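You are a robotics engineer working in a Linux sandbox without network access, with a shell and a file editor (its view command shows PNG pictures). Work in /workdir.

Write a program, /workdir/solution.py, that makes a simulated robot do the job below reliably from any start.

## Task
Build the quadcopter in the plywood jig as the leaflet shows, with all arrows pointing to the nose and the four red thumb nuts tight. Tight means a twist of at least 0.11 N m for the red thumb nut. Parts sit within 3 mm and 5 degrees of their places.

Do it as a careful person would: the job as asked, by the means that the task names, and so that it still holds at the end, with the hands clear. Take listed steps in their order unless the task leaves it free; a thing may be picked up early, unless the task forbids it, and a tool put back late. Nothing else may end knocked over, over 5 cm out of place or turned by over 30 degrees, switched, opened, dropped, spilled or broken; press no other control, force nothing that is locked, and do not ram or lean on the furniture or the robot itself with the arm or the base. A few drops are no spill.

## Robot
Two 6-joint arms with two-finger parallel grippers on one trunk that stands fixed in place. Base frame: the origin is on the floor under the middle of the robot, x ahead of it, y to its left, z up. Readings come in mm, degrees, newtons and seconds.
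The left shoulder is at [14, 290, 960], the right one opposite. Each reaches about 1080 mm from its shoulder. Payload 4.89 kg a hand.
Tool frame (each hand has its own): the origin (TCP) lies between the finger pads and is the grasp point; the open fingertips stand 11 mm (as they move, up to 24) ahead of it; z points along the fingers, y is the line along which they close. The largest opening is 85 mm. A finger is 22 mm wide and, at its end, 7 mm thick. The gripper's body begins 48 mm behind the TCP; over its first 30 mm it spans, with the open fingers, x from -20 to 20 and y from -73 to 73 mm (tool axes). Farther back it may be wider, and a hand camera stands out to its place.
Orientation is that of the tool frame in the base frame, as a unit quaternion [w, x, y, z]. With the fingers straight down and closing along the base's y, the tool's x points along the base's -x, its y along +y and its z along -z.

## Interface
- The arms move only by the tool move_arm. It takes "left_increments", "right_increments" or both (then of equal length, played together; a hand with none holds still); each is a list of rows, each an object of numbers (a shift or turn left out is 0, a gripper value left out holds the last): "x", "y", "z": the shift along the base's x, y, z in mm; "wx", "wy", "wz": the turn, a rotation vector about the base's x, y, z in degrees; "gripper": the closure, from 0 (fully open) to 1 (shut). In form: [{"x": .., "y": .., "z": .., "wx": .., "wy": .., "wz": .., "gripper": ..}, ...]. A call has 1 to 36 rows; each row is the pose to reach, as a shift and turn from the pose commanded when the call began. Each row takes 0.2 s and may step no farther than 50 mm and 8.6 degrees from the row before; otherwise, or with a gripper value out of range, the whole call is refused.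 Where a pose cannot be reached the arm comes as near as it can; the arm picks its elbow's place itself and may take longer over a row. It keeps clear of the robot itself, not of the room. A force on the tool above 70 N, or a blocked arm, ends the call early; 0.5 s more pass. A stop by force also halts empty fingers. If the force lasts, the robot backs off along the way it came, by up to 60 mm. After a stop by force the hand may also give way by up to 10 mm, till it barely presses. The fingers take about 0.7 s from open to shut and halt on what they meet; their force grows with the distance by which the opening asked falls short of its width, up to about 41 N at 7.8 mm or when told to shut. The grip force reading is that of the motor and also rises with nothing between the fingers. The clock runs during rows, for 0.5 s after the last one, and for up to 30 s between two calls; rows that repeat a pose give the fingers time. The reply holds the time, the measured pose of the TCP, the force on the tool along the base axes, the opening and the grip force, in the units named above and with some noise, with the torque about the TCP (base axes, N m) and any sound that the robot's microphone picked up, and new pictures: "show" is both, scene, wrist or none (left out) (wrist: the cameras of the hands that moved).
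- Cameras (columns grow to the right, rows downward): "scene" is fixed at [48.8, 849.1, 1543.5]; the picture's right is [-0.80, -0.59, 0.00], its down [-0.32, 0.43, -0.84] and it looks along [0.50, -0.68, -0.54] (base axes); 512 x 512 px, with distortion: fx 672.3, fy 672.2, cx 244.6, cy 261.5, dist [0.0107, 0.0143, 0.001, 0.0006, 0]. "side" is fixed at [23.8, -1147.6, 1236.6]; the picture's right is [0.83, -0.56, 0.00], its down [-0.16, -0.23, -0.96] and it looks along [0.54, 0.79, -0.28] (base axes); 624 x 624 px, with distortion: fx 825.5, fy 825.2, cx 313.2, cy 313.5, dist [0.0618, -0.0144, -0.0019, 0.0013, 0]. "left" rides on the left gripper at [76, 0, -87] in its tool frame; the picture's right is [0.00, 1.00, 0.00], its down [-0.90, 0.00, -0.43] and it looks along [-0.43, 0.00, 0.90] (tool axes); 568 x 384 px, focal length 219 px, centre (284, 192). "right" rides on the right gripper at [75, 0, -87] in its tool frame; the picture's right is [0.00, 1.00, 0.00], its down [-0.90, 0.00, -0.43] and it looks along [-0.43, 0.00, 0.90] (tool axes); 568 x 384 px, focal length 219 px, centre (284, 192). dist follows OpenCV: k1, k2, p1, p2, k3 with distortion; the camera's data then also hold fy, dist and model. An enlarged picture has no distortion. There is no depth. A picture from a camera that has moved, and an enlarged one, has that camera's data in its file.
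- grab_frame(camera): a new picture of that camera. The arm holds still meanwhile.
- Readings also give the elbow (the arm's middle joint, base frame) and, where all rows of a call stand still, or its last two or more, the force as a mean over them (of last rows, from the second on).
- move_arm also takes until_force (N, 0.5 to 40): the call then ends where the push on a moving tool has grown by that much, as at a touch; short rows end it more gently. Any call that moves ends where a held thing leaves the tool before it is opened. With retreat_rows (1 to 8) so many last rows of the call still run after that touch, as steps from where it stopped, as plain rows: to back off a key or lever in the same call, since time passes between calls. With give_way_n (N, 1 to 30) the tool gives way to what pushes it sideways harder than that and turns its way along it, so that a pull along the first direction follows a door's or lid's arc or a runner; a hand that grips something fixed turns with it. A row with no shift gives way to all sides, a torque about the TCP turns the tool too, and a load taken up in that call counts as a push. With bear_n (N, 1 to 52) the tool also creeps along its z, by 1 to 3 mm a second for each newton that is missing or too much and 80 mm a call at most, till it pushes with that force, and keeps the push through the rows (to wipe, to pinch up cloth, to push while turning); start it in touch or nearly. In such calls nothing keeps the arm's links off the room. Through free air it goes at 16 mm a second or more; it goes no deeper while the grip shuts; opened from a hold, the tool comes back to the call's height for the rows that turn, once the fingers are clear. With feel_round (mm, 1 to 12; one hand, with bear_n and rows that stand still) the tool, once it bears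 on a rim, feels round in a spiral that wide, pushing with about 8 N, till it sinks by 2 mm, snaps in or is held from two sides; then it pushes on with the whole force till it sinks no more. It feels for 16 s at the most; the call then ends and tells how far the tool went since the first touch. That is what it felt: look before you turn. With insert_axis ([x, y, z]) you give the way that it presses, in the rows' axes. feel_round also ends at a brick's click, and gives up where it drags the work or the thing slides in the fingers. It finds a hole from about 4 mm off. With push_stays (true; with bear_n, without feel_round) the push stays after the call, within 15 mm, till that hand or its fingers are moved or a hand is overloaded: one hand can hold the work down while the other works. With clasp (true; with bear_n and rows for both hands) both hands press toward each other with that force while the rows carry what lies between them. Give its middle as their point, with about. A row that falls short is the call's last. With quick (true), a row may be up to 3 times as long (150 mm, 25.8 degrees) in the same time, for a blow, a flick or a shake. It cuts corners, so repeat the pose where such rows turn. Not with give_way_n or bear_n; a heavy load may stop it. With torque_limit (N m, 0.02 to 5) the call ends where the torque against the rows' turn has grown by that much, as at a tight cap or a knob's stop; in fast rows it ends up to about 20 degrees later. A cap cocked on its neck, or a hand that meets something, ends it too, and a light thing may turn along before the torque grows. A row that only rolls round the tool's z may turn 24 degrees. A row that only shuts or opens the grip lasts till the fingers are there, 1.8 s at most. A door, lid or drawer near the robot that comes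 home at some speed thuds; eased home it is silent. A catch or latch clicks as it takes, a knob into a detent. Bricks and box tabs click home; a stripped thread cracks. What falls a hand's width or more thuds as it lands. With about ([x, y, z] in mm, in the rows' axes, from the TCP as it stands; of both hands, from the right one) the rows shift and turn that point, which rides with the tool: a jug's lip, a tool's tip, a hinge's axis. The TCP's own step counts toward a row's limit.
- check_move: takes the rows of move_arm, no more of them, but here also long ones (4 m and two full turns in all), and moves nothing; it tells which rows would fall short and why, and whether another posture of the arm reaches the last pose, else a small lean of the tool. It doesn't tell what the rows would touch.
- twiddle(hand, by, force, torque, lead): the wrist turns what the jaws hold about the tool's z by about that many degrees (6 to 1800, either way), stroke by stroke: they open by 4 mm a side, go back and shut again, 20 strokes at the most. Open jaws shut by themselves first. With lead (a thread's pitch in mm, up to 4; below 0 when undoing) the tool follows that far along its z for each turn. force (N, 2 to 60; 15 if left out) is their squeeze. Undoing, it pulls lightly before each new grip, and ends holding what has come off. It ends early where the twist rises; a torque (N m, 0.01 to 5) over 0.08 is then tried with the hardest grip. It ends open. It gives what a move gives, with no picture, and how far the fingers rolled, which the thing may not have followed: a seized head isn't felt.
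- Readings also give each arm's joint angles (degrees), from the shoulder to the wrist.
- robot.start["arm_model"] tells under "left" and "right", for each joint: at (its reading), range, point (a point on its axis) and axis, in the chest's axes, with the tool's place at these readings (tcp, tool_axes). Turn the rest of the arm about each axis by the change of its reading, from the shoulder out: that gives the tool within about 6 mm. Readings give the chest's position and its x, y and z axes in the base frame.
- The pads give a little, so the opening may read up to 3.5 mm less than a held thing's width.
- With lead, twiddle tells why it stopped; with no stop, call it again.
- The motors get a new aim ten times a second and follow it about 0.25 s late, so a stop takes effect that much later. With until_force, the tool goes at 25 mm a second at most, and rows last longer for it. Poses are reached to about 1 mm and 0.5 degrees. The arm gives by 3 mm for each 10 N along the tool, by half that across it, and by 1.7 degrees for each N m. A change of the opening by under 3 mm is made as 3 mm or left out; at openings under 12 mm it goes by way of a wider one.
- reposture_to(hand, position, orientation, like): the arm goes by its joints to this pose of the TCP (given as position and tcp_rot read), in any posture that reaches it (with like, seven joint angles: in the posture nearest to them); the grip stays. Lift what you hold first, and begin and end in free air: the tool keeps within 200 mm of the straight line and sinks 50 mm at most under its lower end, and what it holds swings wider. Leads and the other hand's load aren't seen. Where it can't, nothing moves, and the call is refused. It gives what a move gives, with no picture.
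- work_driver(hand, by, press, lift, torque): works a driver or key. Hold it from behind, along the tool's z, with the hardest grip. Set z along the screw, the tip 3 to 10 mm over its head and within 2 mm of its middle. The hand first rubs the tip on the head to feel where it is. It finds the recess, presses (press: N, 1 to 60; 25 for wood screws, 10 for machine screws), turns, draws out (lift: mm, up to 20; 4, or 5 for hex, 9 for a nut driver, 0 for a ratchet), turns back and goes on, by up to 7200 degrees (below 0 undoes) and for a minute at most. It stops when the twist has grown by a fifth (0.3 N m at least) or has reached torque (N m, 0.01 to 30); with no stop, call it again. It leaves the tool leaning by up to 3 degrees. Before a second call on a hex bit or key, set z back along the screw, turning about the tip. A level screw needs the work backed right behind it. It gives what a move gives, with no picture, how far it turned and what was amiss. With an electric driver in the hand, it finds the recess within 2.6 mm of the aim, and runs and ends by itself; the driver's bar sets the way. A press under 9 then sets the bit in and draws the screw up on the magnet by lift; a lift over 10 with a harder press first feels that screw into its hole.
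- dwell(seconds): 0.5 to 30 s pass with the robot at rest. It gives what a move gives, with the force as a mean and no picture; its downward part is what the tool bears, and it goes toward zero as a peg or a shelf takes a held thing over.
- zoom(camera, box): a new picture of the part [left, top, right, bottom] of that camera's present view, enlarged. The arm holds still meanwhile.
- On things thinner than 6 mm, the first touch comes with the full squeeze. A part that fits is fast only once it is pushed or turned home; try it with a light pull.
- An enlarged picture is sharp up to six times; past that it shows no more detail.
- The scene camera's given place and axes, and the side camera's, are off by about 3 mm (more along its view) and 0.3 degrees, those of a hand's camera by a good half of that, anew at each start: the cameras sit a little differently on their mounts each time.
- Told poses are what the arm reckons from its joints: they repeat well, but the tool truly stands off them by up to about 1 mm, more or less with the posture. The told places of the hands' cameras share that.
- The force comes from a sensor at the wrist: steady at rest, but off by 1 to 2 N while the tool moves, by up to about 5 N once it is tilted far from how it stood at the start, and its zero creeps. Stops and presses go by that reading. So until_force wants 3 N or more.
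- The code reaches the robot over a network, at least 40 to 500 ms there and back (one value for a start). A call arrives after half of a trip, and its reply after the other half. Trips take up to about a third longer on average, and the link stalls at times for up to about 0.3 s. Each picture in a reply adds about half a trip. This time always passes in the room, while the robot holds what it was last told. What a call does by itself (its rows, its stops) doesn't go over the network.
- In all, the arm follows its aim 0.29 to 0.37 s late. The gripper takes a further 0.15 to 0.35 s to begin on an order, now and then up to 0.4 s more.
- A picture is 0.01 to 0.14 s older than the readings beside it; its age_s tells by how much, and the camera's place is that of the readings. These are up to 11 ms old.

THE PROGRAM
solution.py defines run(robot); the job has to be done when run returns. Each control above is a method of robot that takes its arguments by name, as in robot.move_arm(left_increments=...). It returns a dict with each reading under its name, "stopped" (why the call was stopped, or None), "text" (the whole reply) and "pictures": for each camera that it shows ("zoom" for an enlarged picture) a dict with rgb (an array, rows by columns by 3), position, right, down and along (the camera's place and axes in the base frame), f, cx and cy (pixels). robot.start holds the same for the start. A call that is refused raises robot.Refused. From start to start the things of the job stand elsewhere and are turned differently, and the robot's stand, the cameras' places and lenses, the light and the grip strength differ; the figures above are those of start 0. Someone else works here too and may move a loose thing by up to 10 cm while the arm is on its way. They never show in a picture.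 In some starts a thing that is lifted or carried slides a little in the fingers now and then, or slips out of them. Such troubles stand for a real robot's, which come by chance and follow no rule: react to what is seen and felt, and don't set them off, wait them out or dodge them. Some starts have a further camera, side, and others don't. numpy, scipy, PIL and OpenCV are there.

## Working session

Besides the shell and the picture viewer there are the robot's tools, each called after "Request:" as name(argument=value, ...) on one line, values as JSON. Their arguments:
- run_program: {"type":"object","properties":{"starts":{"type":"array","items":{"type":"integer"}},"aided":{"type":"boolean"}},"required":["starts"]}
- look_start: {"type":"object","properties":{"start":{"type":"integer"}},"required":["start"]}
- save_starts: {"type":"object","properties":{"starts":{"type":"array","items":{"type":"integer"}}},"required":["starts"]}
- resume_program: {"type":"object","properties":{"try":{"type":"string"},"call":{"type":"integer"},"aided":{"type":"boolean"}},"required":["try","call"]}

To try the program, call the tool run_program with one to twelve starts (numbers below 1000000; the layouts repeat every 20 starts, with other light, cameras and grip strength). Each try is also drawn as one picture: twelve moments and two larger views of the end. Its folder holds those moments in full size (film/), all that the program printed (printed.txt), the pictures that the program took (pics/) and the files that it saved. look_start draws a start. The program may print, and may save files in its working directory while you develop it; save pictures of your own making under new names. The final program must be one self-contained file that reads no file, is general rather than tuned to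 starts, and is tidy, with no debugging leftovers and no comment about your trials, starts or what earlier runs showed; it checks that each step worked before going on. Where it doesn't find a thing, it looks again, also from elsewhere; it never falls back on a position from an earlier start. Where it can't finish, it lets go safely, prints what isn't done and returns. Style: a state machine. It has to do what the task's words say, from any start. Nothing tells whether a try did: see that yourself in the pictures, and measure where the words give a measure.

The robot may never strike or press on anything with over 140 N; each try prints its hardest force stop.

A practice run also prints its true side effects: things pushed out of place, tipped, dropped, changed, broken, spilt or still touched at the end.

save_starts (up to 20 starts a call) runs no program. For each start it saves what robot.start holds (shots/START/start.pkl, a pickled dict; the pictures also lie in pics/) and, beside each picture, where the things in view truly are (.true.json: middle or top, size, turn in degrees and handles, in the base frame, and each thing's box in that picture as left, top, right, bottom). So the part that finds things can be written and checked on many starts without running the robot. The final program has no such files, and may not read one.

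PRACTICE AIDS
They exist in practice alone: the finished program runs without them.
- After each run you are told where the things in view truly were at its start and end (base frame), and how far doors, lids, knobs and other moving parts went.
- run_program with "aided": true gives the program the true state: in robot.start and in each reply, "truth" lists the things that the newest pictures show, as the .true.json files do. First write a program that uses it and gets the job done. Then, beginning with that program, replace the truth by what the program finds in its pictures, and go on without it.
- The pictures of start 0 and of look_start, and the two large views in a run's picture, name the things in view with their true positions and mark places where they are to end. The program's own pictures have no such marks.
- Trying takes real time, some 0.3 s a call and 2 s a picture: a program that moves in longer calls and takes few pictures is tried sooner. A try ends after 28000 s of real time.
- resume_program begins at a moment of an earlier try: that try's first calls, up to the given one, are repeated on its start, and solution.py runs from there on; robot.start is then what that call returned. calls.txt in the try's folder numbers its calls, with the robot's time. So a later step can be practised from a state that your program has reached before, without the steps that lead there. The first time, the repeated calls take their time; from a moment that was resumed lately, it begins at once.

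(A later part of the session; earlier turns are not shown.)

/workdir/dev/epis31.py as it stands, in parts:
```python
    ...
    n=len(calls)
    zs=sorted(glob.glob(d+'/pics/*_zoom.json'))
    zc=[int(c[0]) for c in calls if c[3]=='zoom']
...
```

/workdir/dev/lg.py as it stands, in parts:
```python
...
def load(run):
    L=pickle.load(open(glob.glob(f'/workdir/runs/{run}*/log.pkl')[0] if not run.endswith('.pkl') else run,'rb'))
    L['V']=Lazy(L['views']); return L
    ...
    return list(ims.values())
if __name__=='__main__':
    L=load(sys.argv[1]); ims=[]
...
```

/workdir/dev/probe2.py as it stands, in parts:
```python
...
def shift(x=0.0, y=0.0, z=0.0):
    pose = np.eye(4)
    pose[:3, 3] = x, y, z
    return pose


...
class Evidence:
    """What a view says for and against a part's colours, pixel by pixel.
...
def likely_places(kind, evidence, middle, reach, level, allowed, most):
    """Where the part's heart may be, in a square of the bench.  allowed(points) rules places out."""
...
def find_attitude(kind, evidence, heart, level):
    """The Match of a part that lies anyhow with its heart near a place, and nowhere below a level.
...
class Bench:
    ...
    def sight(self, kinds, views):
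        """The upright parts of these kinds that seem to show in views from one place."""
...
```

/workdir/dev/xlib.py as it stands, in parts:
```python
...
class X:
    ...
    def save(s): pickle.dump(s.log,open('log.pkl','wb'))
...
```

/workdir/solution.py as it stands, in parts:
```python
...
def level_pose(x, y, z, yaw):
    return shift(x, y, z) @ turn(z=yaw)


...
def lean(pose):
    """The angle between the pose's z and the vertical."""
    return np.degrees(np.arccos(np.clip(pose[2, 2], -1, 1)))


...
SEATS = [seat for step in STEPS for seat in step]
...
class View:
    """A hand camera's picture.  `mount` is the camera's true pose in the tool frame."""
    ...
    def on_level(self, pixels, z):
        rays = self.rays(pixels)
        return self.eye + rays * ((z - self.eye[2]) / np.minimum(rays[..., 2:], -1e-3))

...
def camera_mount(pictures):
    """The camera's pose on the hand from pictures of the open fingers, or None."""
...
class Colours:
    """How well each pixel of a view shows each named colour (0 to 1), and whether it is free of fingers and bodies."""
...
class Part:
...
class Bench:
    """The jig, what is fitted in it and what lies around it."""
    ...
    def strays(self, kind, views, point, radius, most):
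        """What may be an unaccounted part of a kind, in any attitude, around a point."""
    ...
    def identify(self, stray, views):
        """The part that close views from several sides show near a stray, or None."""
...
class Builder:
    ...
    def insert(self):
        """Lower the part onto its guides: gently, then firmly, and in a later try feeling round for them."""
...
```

View /workdir/v/leaf.png

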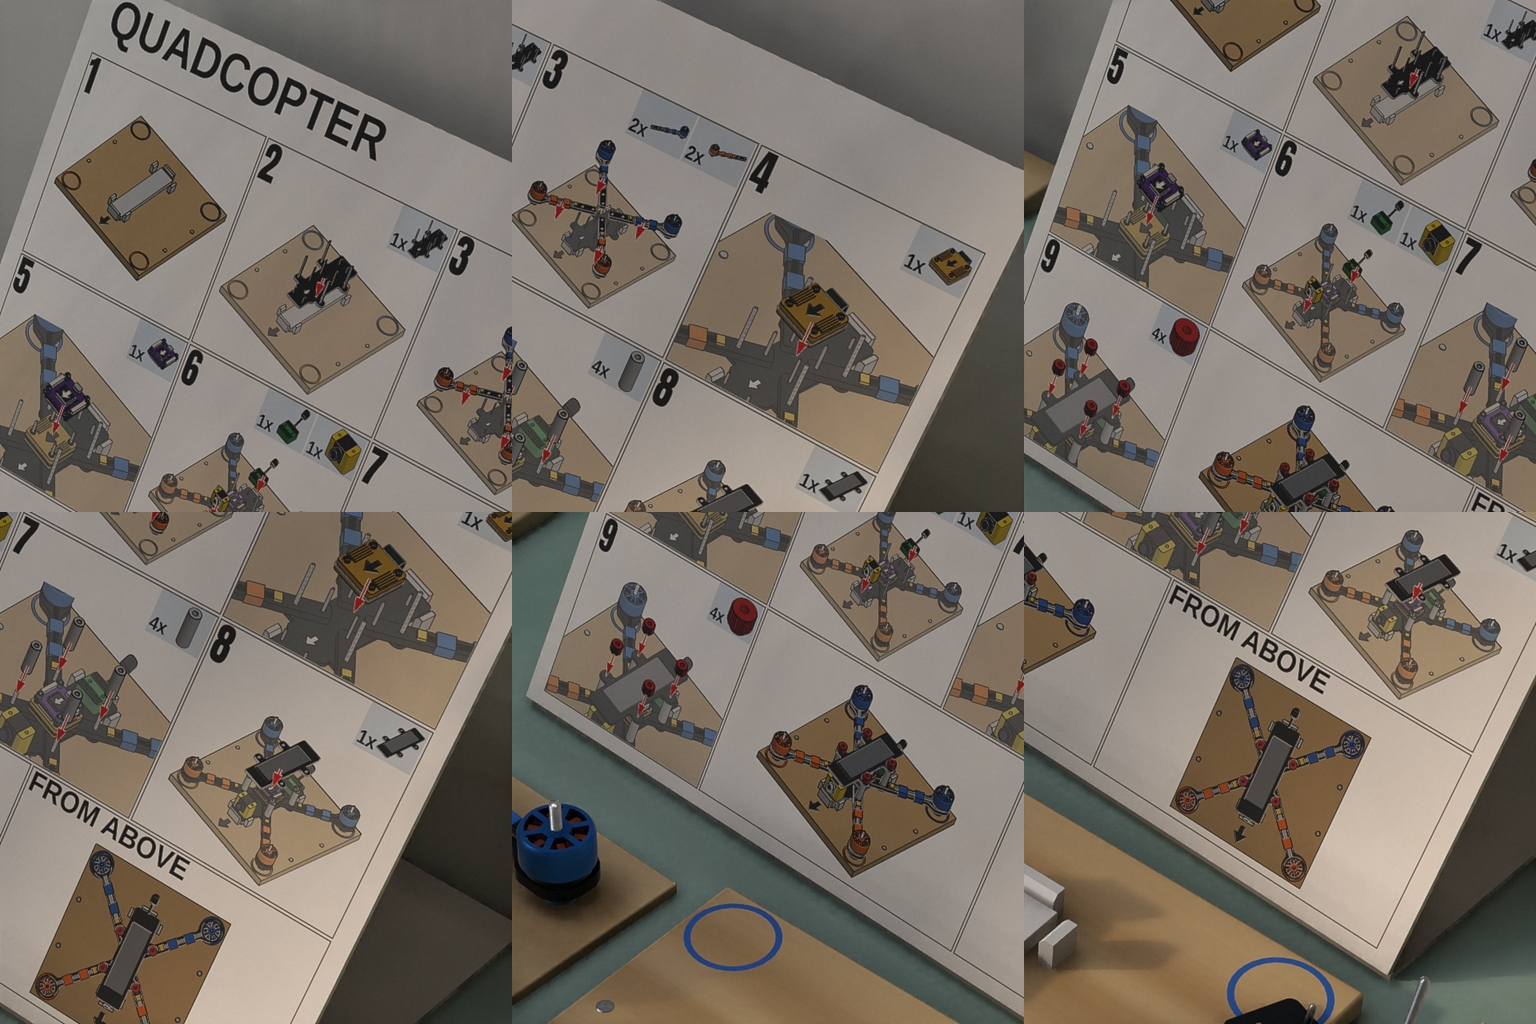

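```bash
cd /workdir && sed -n 815,1000p solution.py; sed -n 255,315p runs/031_start134/calls.txt | tr '\n' ';'
```

```text
# The stages of a search: step size, rounds, steps from each candidate, candidates kept and points on the skin.
CLIMB = ((3, 1, 1, 200, 400), (2.5, 2, 12, 60, 400), (2, 4, 24, 24, 400), (1.2, 5, 24, 10, 800), (0.6, 5, 30, 4, 2000),
         (0.3, 5, 40, 2, 2000))
ROUND_CLIMB = ((3, 2, 8, 300, 200), (1.2, 3, 6, 200, 400), (0.6, 3, 8, 50, 800), (0.4, 4, 16, 10, 2000),
               (0.3, 5, 30, 2, 2000))


@functools.cache
def skin_of(kind, count):
    lumps = MODELS[kind].lumps
    hulls = [ConvexHull(lump.corners) for lump in lumps]
    faces = [(hull.points[face], plane[:3], lump.colour)
             for hull, lump in zip(hulls, lumps) for face, plane in zip(hull.simplices, hull.equations)]
    triangles, normals, colours = map(np.array, zip(*faces))
    areas = np.cumsum(np.linalg.norm(np.cross(*(triangles[:, 1:] - triangles[:, :1]).swapaxes(0, 1)), axis=1))
    index = np.arange(count) + 0.5
    face = np.searchsorted(areas, index * areas[-1] / count)
    a, b = np.sqrt(index * 0.7548777 % 1), index * 0.5698403 % 1
    points = np.einsum("nk,nkd->nd", np.c_[1 - a, a * (1 - b), a * b], triangles[face])
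    normals, shown = normals[face], np.ones((len(DIRECTIONS), count), bool)
    for hull in hulls:
        planes = np.unique(hull.equations.round(6), axis=0)
        heights = np.c_[points + 0.05 * normals, np.ones(count)] @ planes.T
        for row, slopes in zip(shown, DIRECTIONS @ planes[:, :3].T):
            crossings = -heights / slopes
            row &= crossings[:, slopes < 0].max(1, initial=0) > crossings[:, slopes > 0].min(1)
    heart, outer = lumps[0].corners.mean(0), shown.any(0)
    return Skin(heart, points[outer] - heart, normals[outer], colours[face][outer], shown[:, outer])


def painting(view, layers, margin=0):
    """A picture of (label, points) layers: each one's convex hull, grown by a margin in mm, over those before."""
    image = np.zeros(view.rgb.shape[:2], np.uint8)
    for label, points in layers:
        depths = view.depth(points)
        if depths.min() > 10:
            hull = cv2.convexHull(np.rint(view.project(points)).astype(np.int32))
            cv2.fillConvexPoly(image, hull, label)
            cv2.polylines(image, [hull], True, label, int(2 * margin * view.focal / depths.mean()) + 1)
    return image


class Evidence:
    """What a view says for and against a part's colours, pixel by pixel.

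    A colour that the known (pose, lumps) things account for says nothing for the part, and they may hide it.
    """

    def __init__(self, kind, shades, known):
        self.kind, self.view = kind, shades.view
        self.layer = {name: k for k, name in enumerate(dict.fromkeys(lump.colour for lump in MODELS[kind].lumps))}
        layers = [(2 + self.layer.get(lump.colour, -1), apply(pose, lump.corners))
                  for pose, lumps in known for lump in lumps]
        labels = painting(self.view, sorted(layers, key=lambda layer: layer[1][:, 2].max()), margin=1.5)
        self.pro = np.array([shades.free * shades[name] * (labels != 2 + k) for name, k in self.layer.items()])
        self.con = np.array([shades.free * (1 - shades[name]) * np.float32(np.where(labels, 0.4, 1))
                             for name in self.layer])

    def scale(self, point):
        """Pixels for each mm at a point."""
        return self.view.focal / max(self.view.depth(point), 50)

    def spottiness(self, points, radius):
        """How much more of the part's main colour shows at points than around them."""
        sigma = radius * self.scale(points.mean((0, 1)))
        inner, outer = (cv2.GaussianBlur(self.pro[0], (0, 0), factor * sigma) for factor in (0.5, 1.5))
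        pixels = self.view.project(points)
        return sample(inner - outer, pixels), self.view.contains(pixels)

    def weigh(self, skin, rotations, hearts, blur):
        """For each pose, the sum of the evidence under the part's skin, and the most that it could be."""
        view, (rows, columns), middle = self.view, self.pro.shape[1:], hearts.mean(0)
        sigma = max(blur * self.scale(middle), 0.3)
        maps = np.concatenate([cv2.GaussianBlur(image, (0, 0), sigma) for image in self.pro - self.con])
        offsets = hearts - view.eye
        to_eye = -np.einsum("kd,kde->ke", unit(offsets), rotations)
        axes = view.camera[:3, :3]
        x, y, z = np.float32(axes.T @ rotations @ skin.points.T + (offsets @ axes)[:, :, None]).swapaxes(0, 1)
        z = np.maximum(z, 10)
        u, v = (float(centre) + view.focal * side / z for centre, side in zip(view.centre, (x, y)))
        facing = np.maximum(to_eye @ skin.normals.T, 0)
        areas = facing * (view.depth(middle) / z) ** 2 * skin.shown[np.argmax(to_eye @ DIRECTIONS.T, axis=1)]
        areas *= (u > 0) & (u < columns - 1) & (v > 0) & (v < rows - 1)
        if self.kind == "spacer":  # where it mirrors the ground it has the ground's colour
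            areas *= ramp(2 * facing * (rotations[:, 2] @ skin.normals.T) + unit(offsets)[:, 2:], -0.4, 0.1)
        layers = np.array([rows * self.layer[name] for name in skin.colours], np.float32)
        return (areas * cv2.remap(maps, u, v + layers, cv2.INTER_LINEAR)).sum(1), areas.sum(1)

    def overlap(self, pose):
        """How many pixels of the main colour lie on the part, and how many just beside it."""
        layers = [(1, apply(pose, lump.corners)) for lump in MODELS[self.kind].lumps]
        inside, near, around = (painting(self.view, layers, margin) for margin in (0, 1.5, 6))
        return np.array([(self.pro[0] * inside).sum(), (self.pro[0] * (around - near)).sum()])


def likely_places(kind, evidence, middle, reach, level, allowed, most):
    """Where the part's heart may be, in a square of the bench.  allowed(points) rules places out."""
    radius = np.sort(np.ptp(MODELS[kind].lumps[0].corners, axis=0))[1] / 2
    xs, ys = (middle[k] + np.arange(-reach, reach, 3.0) for k in (0, 1))
    grid = np.stack(np.meshgrid(xs, ys, level + np.arange(7, 75, 6), indexing="ij"), -1)
    values, seen = zip(*(each.spottiness(grid.reshape(len(xs), -1, 3), radius) for each in evidence))
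    values = (np.sum(np.multiply(values, seen), 0) / np.maximum(np.sum(seen, 0), 1)).reshape(grid.shape[:3])
    values *= allowed(grid) * (1 - (grid[..., 2] - level) / 300)
    places = []
    while len(places) < most and values.max() > 0.1:
        places.append(grid[np.unravel_index(np.argmax(values), values.shape)])
        values[np.linalg.norm(grid[..., :2] - places[-1][:2], axis=-1) < 2 * radius + 8] = 0
    return places


def attitude_score(kind, evidence, pose):
    """How well the views show the part at a pose (0 to 1)."""
    skin = skin_of(kind, 2000)
    rotations, hearts = pose[None, :3, :3], apply(pose, [skin.heart])
    total, bound = np.sum([each.weigh(skin, rotations, hearts, 0.3) for each in evidence], axis=0)[:, 0]
    on_it, beside_it = sum(each.overlap(pose) for each in evidence)
    return float(max(total, 0) / max(bound, 1) * on_it / (on_it + 2 * beside_it + 1))


def find_attitude(kind, evidence, heart, level):
    """The Match of a part that lies anyhow with its heart near a place, and nowhere below a level.

    Random attitudes climb by random steps of falling size, and ever fewer of them are kept.
    """
    rotations = Rotation.random(300 if MODELS[kind].round else 6000, random_state=0).as_matrix()
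    hearts, rng = np.tile(heart, (len(rotations), 1)), np.random.default_rng(0)
    for stride, rounds, children, keep, count in ROUND_CLIMB if MODELS[kind].round else CLIMB:
        skin = skin_of(kind, count)
        squares = (skin.points ** 2).mean(0)
        levers = np.sqrt(squares.sum() - squares) + 15 * stride * MODELS[kind].round
        for _ in range(rounds):
            shape = (len(hearts), children, 6)
            steps = stride * rng.normal(size=shape) * rng.choice([0, 0, 0.5, 1, 3], shape)
            steps[:, 0] = 0
            hearts = (hearts[:, None] + steps[..., :3] @ rotations.swapaxes(1, 2)).reshape(-1, 3)
            turns = Rotation.from_rotvec(steps[..., 3:].reshape(-1, 3) / levers).as_matrix()
            rotations = np.repeat(rotations, children, 0) @ turns
            totals, bounds = np.sum([each.weigh(skin, rotations, hearts, 0.7 * stride) for each in evidence], axis=0)
            sunk = np.maximum(level - 1 - hearts[:, 2] - (rotations[:, 2] @ skin.points.T).min(1), 0)
            merits = (totals - 0.03 * sunk * bounds).reshape(shape[:2])
            best = (merits.argmax(1) + children * np.arange(len(merits)))[np.argsort(-merits.max(1))[:keep]]
            rotations, hearts = rotations[best], hearts[best]
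    pose = shift(*hearts[0])
    pose[:3, :3] = rotations[0]
    pose = pose @ shift(*-skin.heart)
    if kind == "spacer" and lean(pose) > 90:
        pose = pose @ END_FOR_END
    if MODELS[kind].round:  # with its y level
        pose = pose @ turn(z=np.degrees(np.arctan2(pose[2, 1], pose[2, 0])))
    return Match(attitude_score(kind, evidence, pose), pose)


def polish(kind, pose, views, bodies):
    """The Fit of the edges of a part that is about upright.  It is taken to be level unless the edges say otherwise."""
    top = MODELS[kind].lumps[0].corners
    pivot = shift(*top.mean(0)[:2], top[:, 2].max())
    edges, start = moved(MODELS[kind].edges, inverse(pivot)), pose @ pivot
    fits = []
    for guess, freedom in ((level_pose(*place(start), heading(start)), 0.1), (start, 5)):
        for variant in (np.eye(4), inverse(pivot) @ turn(z=180) @ pivot)[:1 + (kind in NEARLY_SYMMETRIC)]:
            spread = 2, 2, 2, freedom, freedom, 4
            fit = fit_edges(edges, guess @ variant, views, spread, (3, 2, 1.5, 1, 0.6, 0.4), bodies)
            fits.append((fit.support - 0.012 * freedom, fit._replace(pose=fit.pose @ inverse(pivot))))
    return max(fits, key=lambda pair: pair[0])[1]


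def nut_on_end(heart, views, bodies):
    """The Fit of a nut that stands on either end.

    Its outline is much the same both ways, but upside down its bore ends above the knurl.
    """
    def fit_with(rim):
        start = shift(*heart) @ shift(z=(NUT_HEIGHT - NUT_COLLAR) / 2 - rim)
        return fit_edges(nut_edges(rim), start, views, (2, 2, 2, 0.1, 0.1, 4), (3, 2, 1.5, 1, 0.6, 0.4), bodies)

    upright, upturned = fit_with(NUT_HEIGHT), fit_with(NUT_HEIGHT - NUT_COLLAR)
    if upturned.support < upright.support + 0.03:
        return upright
    return upturned._replace(pose=upturned.pose @ shift(z=NUT_HEIGHT) @ turn(x=180))


# ---------------------------------------------------------------- reach

ARM_BASE = {"left": np.array([60.0, 420.0, 960.0]), "right": np.array([60.0, -420.0, 960.0])}
WRIST_OFFSET = {"left": -134.0, "right": 134.0}
HAND_LENGTH, WRIST_LINK = 242.0, 100.0
255 521.6 s zoom;256 523.8 s move_arm;257 524.0 s zoom;258 527.7 s move_arm;259 529.5 s move_arm;260 531.4 s move_arm;261 531.6 s zoom;262 533.5 s move_arm;263 536.4 s move_arm;264 536.6 s zoom;265 536.9 s zoom;266 541.7 s move_arm;267 541.9 s zoom;268 544.4 s move_arm;269 544.6 s zoom;270 546.7 s move_arm;271 546.9 s zoom;272 551.8 s move_arm;273 552.0 s zoom;274 554.2 s move_arm;275 554.4 s zoom;276 556.5 s move_arm;277 556.7 s zoom;278 560.2 s move_arm;279 560.4 s zoom;280 560.7 s zoom;281 566.1 s move_arm;282 566.2 s zoom;283 568.6 s move_arm;284 568.8 s zoom;285 570.9 s move_arm;286 571.1 s zoom;287 576.7 s move_arm;288 576.9 s zoom;289 579.1 s move_arm;290 579.2 s zoom;291 581.4 s move_arm;292 581.5 s zoom;293 587.0 s move_arm;294 587.2 s zoom;295 587.5 s zoom;296 592.7 s move_arm;297 592.9 s zoom;298 595.0 s move_arm;299 595.2 s zoom;300 597.3 s move_arm;301 597.5 s zoom;302 603.7 s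 move_arm;303 603.9 s zoom;304 605.9 s move_arm;305 606.1 s zoom;306 609.6 s move_arm;307 611.4 s move_arm;308 613.2 s move_arm;309 613.4 s zoom;310 621.5 s move_arm;311 621.7 s zoom;312 622.5 s zoom;313 624.1 s move_arm;314 624.3 s zoom;315 624.9 s zoom;
```

```bash
cd /workdir && cat dev/xlib.py | head -60; for n in 86 87 88; do echo "== t$n"; cat dev/t$n.py; done; sed -n 484,530p solution.py; sed -n 620,690p solution.py; grep -n "BENCH_LOW\b.*=\|BENCH_HIGH.*=" solution.py; sed -n 400,444p solution.py
```

```text
import numpy as np, json, pickle, time
import cv2
from PIL import Image
from scipy.spatial.transform import Rotation as Rot
np.set_printoptions(precision=2, suppress=True, linewidth=160)
def qR(q): return Rot.from_quat([q[1],q[2],q[3],q[0]]).as_matrix()
def Rz(a): return Rot.from_euler('z',a,degrees=True).as_matrix()
def Ry(a): return Rot.from_euler('y',a,degrees=True).as_matrix()
def Rx(a): return Rot.from_euler('x',a,degrees=True).as_matrix()
DOWN=np.diag([-1.,1,-1])
def down(yaw=0,pitch=0): return Rz(yaw)@Ry(pitch)@DOWN
CAMP=np.array([75.5,0,-87.])
CAMA=np.array([-0.43,0,0.903])
class X:
    def __init__(s,robot):
        s.r=robot; s.last=robot.start; s.cmd={}; s.log=[]
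        for h in('left','right'):
            s.cmd[h]=(np.array(s.last[h+'_position'],float),qR(s.last[h+'_tcp_rot']))
    def rows(s,h,p,R,step=45,turn=8):
        p0,R0=s.cmd[h]; d=np.array(p,float)-p0; w=Rot.from_matrix(R@R0.T).as_rotvec(degrees=True)
        n=max(1,int(np.ceil(max(np.linalg.norm(d)/step,np.linalg.norm(w)/turn))))
        return [dict(zip(('x','y','z','wx','wy','wz'),map(float,np.r_[d,w]*(i+1)/n))) for i in range(n)]
    def go(s,h,p,R=None,grip=None,step=45,hold=1,**kw):
        if R is None: R=s.cmd[h][1]
        rows=s.rows(h,p,R,step)
        rows+= [dict(rows[-1]) for _ in range(hold)]
        if grip is not None:
            for r in rows: r['gripper']=grip
        s.last=s.r.move_arm(**{h+'_increments':rows},**kw)
        s.cmd[h]=(np.array(p,float),R)
        e=np.array(s.last[h+'_position'])-p
        if s.last['stopped'] or np.linalg.norm(e)>2: 
            print('!!',h,p,e,s.last['stopped'])
            s.cmd[h]=(np.array(s.last[h+'_position'],float),qR(s.last[h+'_tcp_rot']))
        return s.last
    def camto(s,h,target,dist,yaw,pitch):
        R=down(yaw,pitch)
        c=np.array(target,float)-dist*(R@CAMA)
        return s.go(h,c-R@CAMP,R)
    def cam(s,h):
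        p=np.array(s.last[h+'_position']);R=qR(s.last[h+'_tcp_rot'])
        return p+R@CAMP, R@np.array([0,1.,0]), R@np.array([-.903,0,-.43]), R@CAMA
    def zoom(s,h,pt,size,name=None):
        c,r,d,a=s.cam(h); v=np.array(pt,float)-c; z=v@a
        u=284+219.4*(v@r)/z; w=192+219.4*(v@d)/z; hw=219.4*size/z/2
        box=[max(0,u-hw),max(0,w-hw),min(568,u+hw),min(384,w+hw)]
        rep=s.r.zoom(camera=h,box=[int(round(b)) for b in box])
        p=rep['pictures']['zoom']
        s.log.append(dict(name=name,hand=h,pic=p,pos=s.last[h+'_position'],rot=s.last[h+'_tcp_rot']))
        return p
    def grab(s,h,name=None):
        rep=s.r.grab_frame(camera=h); p=rep['pictures'][h]
        s.log.append(dict(name=name,hand=h,pic=p,pos=s.last.get(h+'_position'),rot=s.last.get(h+'_tcp_rot')))
        return p
    def save(s): pickle.dump(s.log,open('log.pkl','wb'))
def T(robot,name):
    return [t for t in robot.start['truth'] if t['name']==name]
== t86
from lg import *
L=load('027_start1041')
for st in L['states']:
    if st['call']>500: print(st['call'],[(k,apply(inverse(st['jig']),Part(k,p).middle).round(),round(lean(p)),round(s,2)) for k,p,s in st['loose']],len(st['fitted']))
== t87
from lg import *
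L=load('027_start1041')
st=[s for s in L['states'] if s['call']==865][0]
B=Bench(st['jig']); B.plate,B.leaflet,B.trays=st['plate'],st['leaflet'],st['trays']; B.loose=[Part(*x) for x in st['loose']]; B.fitted=[SEATS[i] for i in st['fitted']]
p=B.loose[0]; print((inverse(B.jig)@p.pose).round(2))
obs=B.obstacles(p); names=['furn','jig','leaf','tray']+[s.kind+str(place(s.pose)[:2]) for s in B.fitted]
starts=np.array(variants(p.kind,p.pose)); ch=pinches(p.kind); rows=[]
for side in SIDES:
    E=efforts(p.kind,side,starts,ch); print(side,np.isfinite(E).sum())
    if side=='left': continue
    for k,j in zip(*np.nonzero(np.isfinite(E))):
        g=ch[k]; t=starts[j]@g.pose; S=hand_solid(g.width,g.opening)
        if g.opening>g.width+8: continue
        gaps=[o.gap(t,S) for o in obs]; rows.append((min(gaps),names[int(np.argmin(gaps))],side,g.grip,g.tilt,g.opening,(inverse(B.jig)@t)[:3,2].round(2),(inverse(B.jig)@t)[:3,1].round(2),round(E[k,j],1)))
rows.sort(key=lambda r:-r[0])
for r in rows[:12]: print(r)
t=time.time(); print(B.next_move(lambda *a:0), time.time()-t)
== t88
from lg import *
L=load('027_start1041')
st=[s for s in L['states'] if s['call']==865][0]
B=Bench(st['jig']); B.plate,B.leaflet,B.trays=st['plate'],st['leaflet'],st['trays']; B.loose=[Part(*x) for x in st['loose']]; B.fitted=[SEATS[i] for i in st['fitted']]
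p=B.loose[0]
obs=B.obstacles(p); names=['furn','jig','leaf','tray']+[s.kind+str(place(s.pose)[:2]) for s in B.fitted]
itself=Obstacle(p.pose,p.solid); rows=[]
c=p.middle
for yaw,tilt,(across,back),op,aside in itertools.product(range(60,121,10),(30,40,50,60),((0,9),(0,4),(4,6),(-4,6),(7.3,3.6),(-7.3,3.6),(9,2),(-9,2)),(20,24),(0,-3,3)):
    t=level_pose(*c,heading(B.jig)+yaw)@turn(y=tilt)@FINGERS_DOWN@shift(across,aside,back-fingertip_lead(12))
    S=hand_solid(12,op); gaps=[o.gap(t,S) for o in obs]
    rows.append((round(min(gaps),1),names[int(np.argmin(gaps))],yaw,tilt,across,back,op,aside,round(itself.gap(t,hand_solid(op,op)),1),round(float(strain('right',t)),1),round(float(strain('right',t@turn(z=180))),1)))
rows.sort(key=lambda r:-r[0])
for r in rows[:25]: print(r)
for y in range(60,121,10): print(y,[r for r in rows if r[2]==y][0])


class View:
    """A hand camera's picture.  `mount` is the camera's true pose in the tool frame."""

    def __init__(self, picture, mount=CAMERA, opening=None):
        u, _, vt = np.linalg.svd(np.array([picture["right"], picture["down"], picture["along"]]).T)
        told = shift(*picture["position"])
        told[:3, :3] = u @ vt
        self.tool = told @ inverse(CAMERA)
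        self.camera = self.tool @ mount
        self.fingers = [] if opening is None else [(self.tool, gripper_blocks(opening, margin=1.5))]
        self.focal = picture["f"]
        self.centre = np.array([picture["cx"], picture["cy"]]) - 0.5
        self.rgb = np.asarray(picture["rgb"])
        self.smooth = cv2.GaussianBlur(self.rgb.astype(np.float32), (0, 0), 0.8)

    @property
    def eye(self):
        return place(self.camera)

    def depth(self, points):
        return np.maximum((points - self.eye) @ self.camera[:3, 2], 1e-3)

    def project(self, points):
        local = (points - self.eye) @ self.camera[:3, :2]
        return self.centre + self.focal * local / self.depth(points)[..., None]

    def rays(self, pixels):
        flat = (np.asarray(pixels, float) - self.centre) / self.focal
        return flat @ self.camera[:3, :2].T + self.camera[:3, 2]

    def on_level(self, pixels, z):
        rays = self.rays(pixels)
        return self.eye + rays * ((z - self.eye[2]) / np.minimum(rays[..., 2:], -1e-3))

    def contains(self, pixels, margin=0):
        size = np.array(self.rgb.shape[1::-1])
        return ((pixels >= margin) & (pixels <= size - 1 - margin)).all(-1)

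    def sees(self, points, bodies=(), margin=2):
        seen = self.contains(self.project(points), margin)
        if seen.any():
            seen[seen] = ~hidden(self.eye, points[seen], [*self.fingers, *bodies])
        return seen


HUES = {"red": (0, 17, 0.7), "yellow": (-74, 15, 0.6), "gold": (-68, 16, 0.55), "green": (-142, 25, 0.5),
        "blue": (127, 22, 0.4), "purple": (55, 22, 0.35), "wood": (-38, 20, 0.22)}
UNSEEN = 0.3
BOARD_LEVEL = 752.0  # first guess at the height of the jig's board

Match = namedtuple("Match", "score pose")


def ramp(values, zero, one):
    return np.clip((values - zero) / (one - zero), 0, 1).astype(np.float32)


def casts(red, blue):
    """Colour differences from the bench as pink against green, and warm against cool."""
    return 0.68 * red + 0.73 * blue, 0.73 * red - 0.68 * blue


class Colours:
    """How well each pixel of a view shows each named colour (0 to 1), and whether it is free of fingers and bodies."""

    def __init__(self, view, bodies=()):
        self.view = view
        logs = np.log((view.smooth + 4) / self.bench_colour(view))
        self.red, self.blue = logs[..., 0] - logs[..., 1], logs[..., 2] - logs[..., 1]
        self.light = logs.max(2)
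        self.maps = {}
        rows, columns = np.mgrid[2:view.rgb.shape[0]:4, 2:view.rgb.shape[1]:4]
        far = view.eye + 900 * view.rays(np.c_[columns.ravel(), rows.ravel()])
        free = ~hidden(view.eye, far, [*view.fingers, *bodies]).reshape(rows.shape)
        self.free = cv2.resize(free.astype(np.float32), view.rgb.shape[1::-1])

    @staticmethod
    def bench_colour(view):
        """The bench's colour in this picture, estimated where too little of it shows."""
        pixels = view.smooth[::5, ::5].reshape(-1, 3) + 4
        bright = pixels[pixels[:, 1] > 0.5 * np.percentile(pixels[:, 1], 85)]
        pink, warm = casts(*np.log(bright / bright[:, 1:2] / BENCH_TINT).T[::2])
        likely = (np.abs(pink) < 0.12) & (np.abs(warm) < 0.17)
        if likely.sum() < 0.06 * len(pixels):
            return BENCH_TINT * np.median(bright[:, 1])
        return np.median(bright[likely & (pink < np.percentile(pink[likely], 8) + 0.06)], axis=0)

    def __getitem__(self, name):
        if name not in self.maps:
            self.maps[name] = 1 - self[name[1:]] if name.startswith("-") else self.classify(name)
        return self.maps[name]

    def classify(self, name):
        strength = np.hypot(self.red, self.blue)
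        if name == "black":
            return ramp(self.light, -0.5, -0.85)
        if name == "pit":
            width = 2 * int(4 * self.view.focal / (self.view.eye[2] - BOARD_LEVEL)) + 1
            disc = cv2.getStructuringElement(cv2.MORPH_ELLIPSE, (width, width))
            depth = cv2.morphologyEx(self.light.astype(np.float32), cv2.MORPH_BLACKHAT, disc)
            return ramp(cv2.dilate(depth, np.ones((width // 3, width // 3))), 0.15, 0.5)
        lit = ramp(self.light, -1.35, -1.1)
        if name == "orange":
            return ramp(self.red, 0.5, 0.65) * ramp(self.blue / np.maximum(self.red, 0.1), -0.45, -0.65) * lit
        if name in HUES:
            hue, tolerance, least = HUES[name]
            off_hue = np.abs(wrap(np.degrees(np.arctan2(self.blue, self.red)) - hue))
            shade = ramp(strength, 0.9, 0.65) * self["-black"] if name == "wood" else lit * self["-orange"]
            return ramp(off_hue, 1.5 * tolerance, 0.8 * tolerance) * ramp(strength, 0.7 * least, 1.1 * least) * shade
        pink, warm = casts(self.red, self.blue)
        neutral = ramp(np.hypot(pink - 0.16, 0.45 * (warm - 0.07)), 0.13, 0.075)  # sun and shade change the warmth
        if name == "white":
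            return neutral * ramp(self.light, -0.25, 0.05)
        return neutral * self["-black"] * (ramp(self.light, 0.35, 0.1) if name == "grey" else 1)


1289:BENCH_LOW, BENCH_HIGH = np.array([-340.0, -420.0]), np.array([205.0, 455.0])
              for way in (1, -1)]),
    [block(-14, 14, -16, 16, 0, 11.5), block(-36, -14, -3, 3, 4, 22), block(-49, -34, -6, 6, 16, 31)],
    [("green", spots((-10, -6, 6, 10), (4, 12), 11.4)), ("black", spots((-44, -40), (0, 2), 26)),
     ("-green", np.r_[spots((-8, 8), (25,), 6), spots((23,), (3, 11), 6)])],
    [slab("green", -14, 14, -16, 16, 0, 12), rod("black", (-16, 0, 8), (-36, 0, 20), 1.7),
     rod("black", (-36, 0, 20), (-46, 0, 26), 6)])

SPACER = Model(
    joined([hole(0, 0, 2.26, SPACER_HEIGHT, "white", "black"),
            outline(arc(0, 0, 5.95), SPACER_HEIGHT, "grey", "grey", step=1),
            outline(arc(0, 0, 5.95), 0.1, "grey", "grey", step=1, slants=WALL_IN_VIEW)]),
    [column(0, 0, 6, 0, SPACER_HEIGHT)],
    [("steel", ring_spots(0, 4.3, SPACER_HEIGHT)), ("pit", spots((0,), (0,), SPACER_HEIGHT)),
     ("-steel", ring_spots(0, 11, SPACER_HEIGHT)), ("-black", ring_spots(0, 11, SPACER_HEIGHT))],
    [rod("steel", (0, 0, 0), (0, 0, SPACER_HEIGHT), 6), rod("pit", (0, 0, -0.1), (0, 0, SPACER_HEIGHT + 0.1), 2.2)],
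    round=True)


def nut_edges(rim):
    """The edges of a nut that stands on one end, with the upper rim of its knurl at this height."""
    return joined([hole(0, 0, 2.7, NUT_HEIGHT - 0.1, "red", "black"),
                   outline(arc(0, 0, 7.8), rim - 0.5, "red", "ground black", 8.2, step=1)])


NUT = Model(
    nut_edges(NUT_HEIGHT),
    [column(0, 0, 8, 0, NUT_HEIGHT)],
    [("red", ring_spots(0, 5.2, NUT_HEIGHT)), ("-red", ring_spots(0, 15, NUT_HEIGHT / 2)),
     ("pit", spots((0,), (0,), NUT_HEIGHT))],
    [rod("red", (0, 0, NUT_COLLAR), (0, 0, NUT_HEIGHT), 7.9), rod("red", (0, 0, 0), (0, 0, NUT_COLLAR), 5),
     rod("pit", (0, 0, -0.1), (0, 0, NUT_HEIGHT + 0.1), 2.6)], round=True)

MODELS = {"stud plate": PLATE, "orange arm": motor_arm("orange"), "blue arm": motor_arm("blue"),
          "speed controller": ESC, "flight controller": FLIGHT_CONTROLLER, "video transmitter": TRANSMITTER,
          "camera pod": POD, "spacer": SPACER, "battery deck": DECK, "thumb nut": NUT}
# These may lie on a tray, a ledge or a slant: their usual height over the bench.
LONG_PARTS = {"stud plate": 13, "orange arm": 16, "blue arm": 16, "battery deck": 14}
NEARLY_SYMMETRIC = {"stud plate", "flight controller", "camera pod"}
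END_FOR_END = shift(z=SPACER_HEIGHT) @ turn(x=180)  # a spacer is the same either way up

# The leaflet leans behind the jig.  Its origin is the middle of its foot, with x down the sheet.
LEAFLET = Model(
    joined([outline([(0, -212), (0, 212)], 0, "paper", "bench", step=6),
            outline([(0, 212), (-200, 212)], 0, "paper", "bench", step=3)]),
    [block(-305, 0, -214, 214, -200, 2)], [], [])
```

```bash
cd /workdir && cat dev/lg.py | head -50; cat > dev/t89.py <<'E'
import sys,glob,json,time; sys.path.insert(0,'/workdir')
from solution import *
from PIL import Image
np.set_printoptions(precision=1,suppress=True,linewidth=170)
def zooms(d):
    calls=[l.split() for l in open(d+'/calls.txt') if l.strip()]
    zs=sorted(glob.glob(d+'/pics/*_zoom.json'),key=lambda p:int(p.split('/')[-1].split('_')[0])); zc=[int(c[0]) for c in calls if c[3]=='zoom']
    return dict(zip(zc,zs))
def pic(f):
    j=json.load(open(f)); j['rgb']=np.array(Image.open(f[:-5]+'.png').convert('RGB')); return j
if __name__=='__main__':
    Z=zooms('/workdir/runs/031_start134'); first=sorted(Z)[:2]
    mount=camera_mount([pic(Z[k]) for k in first])
    V=lambda k: View(pic(Z[k]),mount,85)
    B=Bench(level_pose(785,80,752,180)); B.fitted=SEATS[:12]
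    B.loose=[]
    tiles=[]
    for sv,cl in (((264,265),(267,269,271)),((279,280),(282,284,286)),((279,280),(288,290,292)),((294,295),(297,299,301))):
        vs=[V(k) for k in sv]
        st=B.strays('spacer',vs,np.array([650,-300,740.]),200,6)
        print(sv,[(s.heart,round(lean(s.pose)),round(s.score,2)) for s in st])
        views=[V(k) for k in cl]
        near=Part('spacer',level_pose(*views[1].on_level(np.array([270.,150]),755)[:2],740,0))
        parts=B.strays('spacer',views,near.heart,50,3)
        print('   close',[(s.heart,round(lean(s.pose)),round(s.score,2)) for s in parts])
        r=B.identify(near,views); print('   id',r and (r.heart,round(lean(r.pose)),round(r.score,2)))
        for v in views:
            C=Colours(v); tiles.append(np.hstack([v.rgb,np.repeat((255*C['steel'])[...,None],3,2).astype(np.uint8)])[::2,::2])
    Image.fromarray(np.vstack([np.hstack(tiles[i:i+3]) for i in range(0,12,3)])).save('/workdir/v/b.png')
E
python dev/t89.py
```

```text
from core import *
class Lazy:
    def __init__(s,ds): s.ds=ds
    def __len__(s): return len(s.ds)
    def __getitem__(s,i):
        d=s.ds[i]; v=View.__new__(View); v.__dict__.update(d); v.rgb=cv2.imdecode(d['jpg'],1); v.smooth=cv2.GaussianBlur(v.rgb.astype(np.float32),(0,0),.8); v.n=i; return v
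def load(run):
    L=pickle.load(open(glob.glob(f'/workdir/runs/{run}*/log.pkl')[0] if not run.endswith('.pkl') else run,'rb'))
    L['V']=Lazy(L['views']); return L
def show(L,n,pose=None):
    f=L['fits'][n]; ims={}
    for i,e,b in f['pieces']: ims[i]=draw(L['V'][i],Edges(*e) if len(e)==5 else Edges(*e,np.tile(ALWAYS,(len(e[0]),1))),f['pose'] if pose is None else pose,b,ims.get(i))
    for i in ims: cv2.putText(ims[i],f'f{n} v{i}',(3,14),0,.5,(255,255,0),1)
    return list(ims.values())
if __name__=='__main__':
    L=load(sys.argv[1]); ims=[]
    for a in sys.argv[2:]:
        if a[0]=='v':
            im=(255*(L['V'][int(a[1:])].rgb/255.)**.75).astype(np.uint8); cv2.putText(im,a,(3,14),0,.5,(255,255,0),1); ims.append(im)
        else: ims+=show(L,int(a))
    mont(ims,min(3,len(ims)),'/workdir/v/a.png')
(264, 265) [(array([ 644.9, -330.5,  767. ]), 21, 0.95), (array([ 756.4, -384.7,  780.9]), 84, 0.34), (array([ 750.7, -382.4,  781.7]), 66, 0.31), (array([ 614.7, -374.8,  797.9]), 80, 0.31), (array([ 648.5, -384.5,  787.3]), 87, 0.3), (array([ 640.8, -382.5,  791.1]), 87, 0.28)]
   close [(array([ 642.9, -332.1,  753.6]), 6, 0.92), (array([ 612.6, -393. ,  761.1]), 78, 0.39)]
   id (array([ 641.9, -332. ,  755.1]), 0, 0.92)
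(279, 280) [(array([ 644.8, -331.6,  763.5]), 19, 0.95), (array([ 633.9, -376.7,  775.8]), 83, 0.33), (array([ 752.4, -378.5,  774. ]), 75, 0.31), (array([ 599.9, -393.4,  792.6]), 72, 0.31), (array([ 741.9, -389.9,  775.7]), 65, 0.3), (array([ 670.3, -373.9,  786.9]), 74, 0.29)]
   close [(array([ 644.1, -330.9,  754.6]), 13, 0.85), (array([ 612.3, -392.6,  762.9]), 77, 0.38), (array([ 624.2, -393.9,  758.1]), 63, 0.29)]
   id (array([ 642. , -332. ,  755.1]), 0, 0.85)
(279, 280) [(array([ 644.8, -331.6,  763.5]), 19, 0.95), (array([ 633.9, -376.7,  775.8]), 83, 0.33), (array([ 752.4, -378.5,  774. ]), 75, 0.31), (array([ 599.9, -393.4,  792.6]), 72, 0.31), (array([ 741.9, -389.9,  775.7]), 65, 0.3), (array([ 670.3, -373.9,  786.9]), 74, 0.29)]
   close []
   id None
(294, 295) [(array([ 590.8, -226.7,  752. ]), 88, 0.64), (array([ 594.2, -284.4,  766.1]), 71, 0.56), (array([ 593.4, -302.7,  760.8]), 70, 0.56), (array([ 594.9, -361. ,  760.8]), 68, 0.46), (array([ 634.8, -363.6,  783. ]), 64, 0.33), (array([ 624.6, -353.7,  822. ]), 59, 0.31)]
   close [(array([ 647.9, -330. ,  755.1]), 27, 0.91), (array([ 693.6, -407.2,  803.5]), 55, 0.37)]
   id (array([ 642.2, -331.9,  755.1]), 0, 0.91)
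```

View /workdir/v/b.png

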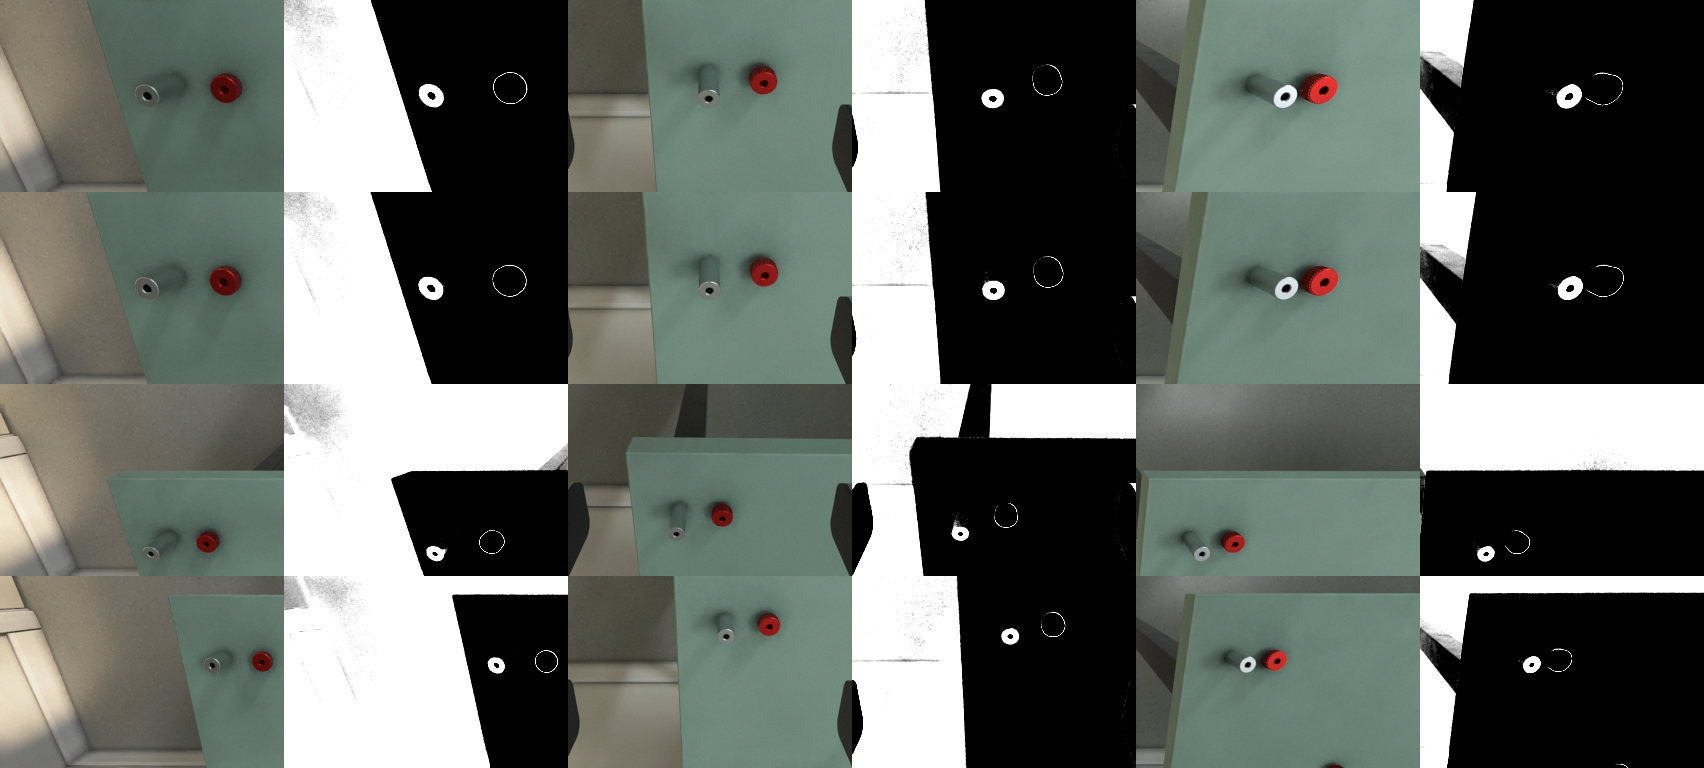

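```bash
cd /workdir && cat > dev/t90.py <<'E'
from t89 import *
Z=zooms('/workdir/runs/031_start134'); first=sorted(Z)[:2]
mount=camera_mount([pic(Z[k]) for k in first])
V=lambda k: View(pic(Z[k]),mount,85)
B=Bench(level_pose(785,80,752,180)); B.fitted=SEATS[:12]
vs=[V(264),V(265)]
print([(p.kind,p.middle,round(p.score,2)) for p in B.sight(['thumb nut','spacer'],vs)])
nuts=B.sight(['thumb nut'],vs)
for loose in ([],nuts):
  B.loose=loose
  for sv,cl in (((264,265),(267,269,271)),((279,280),(282,284,286))):
    vs=[V(k) for k in sv]; views=[V(k) for k in cl]
    st=B.strays('spacer',vs,np.array([650,-250,740.]),200,6)
    for d in ([0,0,0],[1,0,0],[0,1,0],[2,1,0],[1,2,0],[-1,-1,0]):
        s=Part('spacer',shift(*d)@st[0].pose)
        parts=B.strays('spacer',views,s.heart,50,3)
        print(len(loose),sv,s.heart,[(q.heart,round(lean(q.pose)),round(q.score,2)) for q in parts])
E
cd dev && python t90.py
```

```text
[('thumb nut', array([ 643.5, -299.6,  746. ]), 0.73), ('thumb nut', array([623.3, -82. , 746. ]), 0.79), ('thumb nut', array([ 754.1, -208.5,  746. ]), 0.64), ('thumb nut', array([ 746.6, -214. ,  746. ]), 0.28), ('spacer', array([ 640.9, -331.6,  755. ]), 0.78), ('spacer', array([685.6, -11.2, 767. ]), 0.46), ('spacer', array([686.8, -15.5, 767. ]), 0.41), ('spacer', array([703.8,  33. , 767. ]), 0.32), ('spacer', array([752.8,  55.9, 767. ]), 0.23), ('spacer', array([ 739. , -219.2,  755. ]), 0.24)]
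0 (264, 265) [ 645.5 -331.1  766.5] [(array([ 673.7, -399.2,  767.6]), 70, 0.38)]
0 (264, 265) [ 646.5 -331.1  766.5] [(array([ 670.7, -398.3,  775.9]), 64, 0.39)]
0 (264, 265) [ 645.5 -330.1  766.5] [(array([ 643.2, -332.7,  753.6]), 7, 0.92), (array([ 668.8, -398.2,  773.6]), 70, 0.38)]
0 (264, 265) [ 647.5 -330.1  766.5] [(array([ 674.3, -398.6,  771.2]), 64, 0.41)]
0 (264, 265) [ 646.5 -329.1  766.5] [(array([ 646.4, -332. ,  754.4]), 19, 0.87), (array([ 670.5, -399.2,  776.9]), 69, 0.4)]
0 (264, 265) [ 644.5 -332.1  766.5] [(array([ 646.1, -332.9,  754.6]), 19, 0.87), (array([ 674.2, -399.1,  772.1]), 64, 0.42)]
0 (279, 280) [ 645.1 -330.6  764.1] [(array([ 672.9, -398.7,  773.8]), 63, 0.39)]
0 (279, 280) [ 646.1 -330.6  764.1] [(array([ 676.8, -399.6,  776.3]), 49, 0.41)]
0 (279, 280) [ 645.1 -329.6  764.1] [(array([ 641.7, -332.6,  753.9]), 1, 0.91), (array([ 671.8, -398.9,  775.9]), 61, 0.4)]
0 (279, 280) [ 647.1 -329.6  764.1] [(array([ 672.9, -399.1,  776.9]), 59, 0.41)]
0 (279, 280) [ 646.1 -328.6  764.1] [(array([ 669.5, -398.3,  777.9]), 55, 0.39)]
0 (279, 280) [ 644.1 -331.6  764.1] [(array([ 670.1, -399. ,  776.6]), 61, 0.39)]
4 (264, 265) [ 644.8 -330.8  767.4] [(array([ 666.6, -398.3,  774.5]), 71, 0.36)]
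4 (264, 265) [ 645.8 -330.8  767.4] [(array([ 643.5, -331.8,  753.8]), 8, 0.91), (array([ 677.5, -398.7,  777.2]), 53, 0.41)]
4 (264, 265) [ 644.8 -329.8  767.4] [(array([ 672.9, -398.6,  773.5]), 63, 0.4)]
4 (264, 265) [ 646.8 -329.8  767.4] [(array([ 643.1, -332.8,  754. ]), 7, 0.91), (array([ 675.4, -396.8,  773.2]), 60, 0.4)]
4 (264, 265) [ 645.8 -328.8  767.4] [(array([ 673. , -398.6,  776.7]), 68, 0.4)]
4 (264, 265) [ 643.8 -331.8  767.4] [(array([ 647.2, -331.3,  754.9]), 23, 0.85), (array([ 672.9, -398.9,  776. ]), 62, 0.41), (array([ 615.1, -368.8,  828.7]), 43, 0.26)]
4 (279, 280) [ 645.1 -330.6  764.1] [(array([ 672.9, -398.7,  773.8]), 63, 0.39)]
4 (279, 280) [ 646.1 -330.6  764.1] [(array([ 644.7, -330.9,  754.5]), 14, 0.86), (array([ 676.8, -399.6,  776.3]), 49, 0.41)]
4 (279, 280) [ 645.1 -329.6  764.1] [(array([ 671.8, -398.9,  775.9]), 61, 0.4), (array([ 608. , -387.1,  767.6]), 46, 0.27)]
4 (279, 280) [ 647.1 -329.6  764.1] [(array([ 672.9, -399.1,  776.9]), 59, 0.41)]
4 (279, 280) [ 646.1 -328.6  764.1] [(array([ 643.1, -332.4,  754. ]), 6, 0.89), (array([ 669.5, -398.3,  777.9]), 55, 0.39)]
4 (279, 280) [ 644.1 -331.6  764.1] [(array([ 644.2, -331.7,  754.6]), 12, 0.85), (array([ 670.1, -399. ,  776.6]), 61, 0.39)]
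```

```bash
cd /workdir && cat > dev/t91.py <<'E'
from t89 import *
Z=zooms('/workdir/runs/031_start134'); first=sorted(Z)[:2]
mount=camera_mount([pic(Z[k]) for k in first])
V=lambda k: View(pic(Z[k]),mount,85)
B=Bench(level_pose(785,80,752,180)); B.fitted=SEATS[:12]
for cl,h in (((267,269,271),[645.5,-331.1,766.5]),((267,269,271),[645.5,-330.1,766.5]),((282,284,286),[645.1,-330.6,764.1])):
    views=[V(k) for k in cl]
    ev=[Evidence('spacer',Colours(v),[]) for v in views]
    for p in likely_places('spacer',ev,np.array(h),50,B.level,B.on_bench,8)+[np.array(h)]:
        t=time.time(); m=find_attitude('spacer',ev,p,B.level); q=Part('spacer',m.pose)
        print(p,'->',q.heart,round(lean(m.pose)),round(m.score,2),round(time.time()-t,2))
    print()
E
cd dev && python t91.py; cd ..; ls runs/*/log.pkl | wc -l; grep -ln "identify" dev/t*.py; sed -n 1,200p dev/footer.py | grep -n "identify" 
```

```text
[ 643.5 -333.1  765. ] -> [ 636.2 -354.6  798.3] 37 0.2 0.6
[ 688.5 -366.1  789. ] -> [ 671.  -398.3  769.4] 68 0.39 0.45
[ 628.5 -360.1  813. ] -> [ 640.8 -362.2  807.2] 73 0.16 0.47
[ 595.5 -372.1  759. ] -> [ 613.4 -393.2  761.2] 74 0.39 0.45
[ 622.5 -333.1  795. ] -> [ 622.1 -365.   806. ] 30 0.22 0.48
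[ 628.5 -303.1  813. ] -> [ 622.7 -298.7  852.9] 82 0.37 0.47
[ 673.5 -324.1  807. ] -> [ 640.8 -314.1  842.8] 48 0.41 0.44
[ 658.5 -372.1  747. ] -> [ 665.  -398.6  767.7] 73 0.38 0.44
[ 645.5 -331.1  766.5] -> [ 633.7 -376.3  778.7] 40 0.2 0.45

[ 643.5 -332.1  765. ] -> [ 645.3 -331.   754.5] 16 0.86 0.45
[ 694.5 -368.1  777. ] -> [ 670.1 -398.6  775.6] 67 0.39 0.42
[ 628.5 -362.1  813. ] -> [ 641.9 -362.   807.7] 70 0.16 0.43
[ 595.5 -374.1  747. ] -> [ 613.7 -393.2  761.5] 74 0.39 0.45
[ 622.5 -332.1  795. ] -> [ 637.7 -354.3  801.9] 44 0.2 0.43
[ 628.5 -302.1  813. ] -> [ 618.7 -292.8  857.9] 84 0.36 0.43
[ 676.5 -329.1  801. ] -> [ 657.8 -329.3  825.9] 53 0.18 0.42
[ 646.5 -374.1  747. ] -> [ 613.2 -396.5  752.7] 73 0.38 0.43
[ 645.5 -330.1  766.5] -> [ 646.6 -332.6  754.9] 20 0.85 0.41

[ 643.1 -332.6  765. ] -> [ 637.7 -354.3  801.7] 44 0.21 0.4
[ 694.1 -368.6  783. ] -> [ 669.5 -398.2  776.4] 64 0.38 0.43
[ 631.1 -362.6  813. ] -> [ 640.2 -362.7  807.2] 76 0.16 0.42
[ 595.1 -374.6  747. ] -> [ 612.9 -393.   759.9] 76 0.38 0.41
[ 622.1 -332.6  795. ] -> [ 635.7 -353.9  801.5] 39 0.2 0.42
[ 628.1 -302.6  813. ] -> [ 628.  -303.9  853.5] 80 0.33 0.42
[ 673.1 -323.6  807. ] -> [ 646.8 -320.5  838.3] 83 0.44 0.42
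[ 649.1 -374.6  747. ] -> [ 612.8 -396.1  753. ] 74 0.38 0.38
[ 645.1 -330.6  764.1] -> [ 629.7 -381.6  771.2] 45 0.19 0.39

100
dev/t64.py
dev/t67.py
dev/t83.py
dev/t89.py
81:_identify = Bench.identify
83:    r = _identify(self, stray, views); _p('    identify', r and _vs(r)); return r
84:Bench.identify = _idf
```

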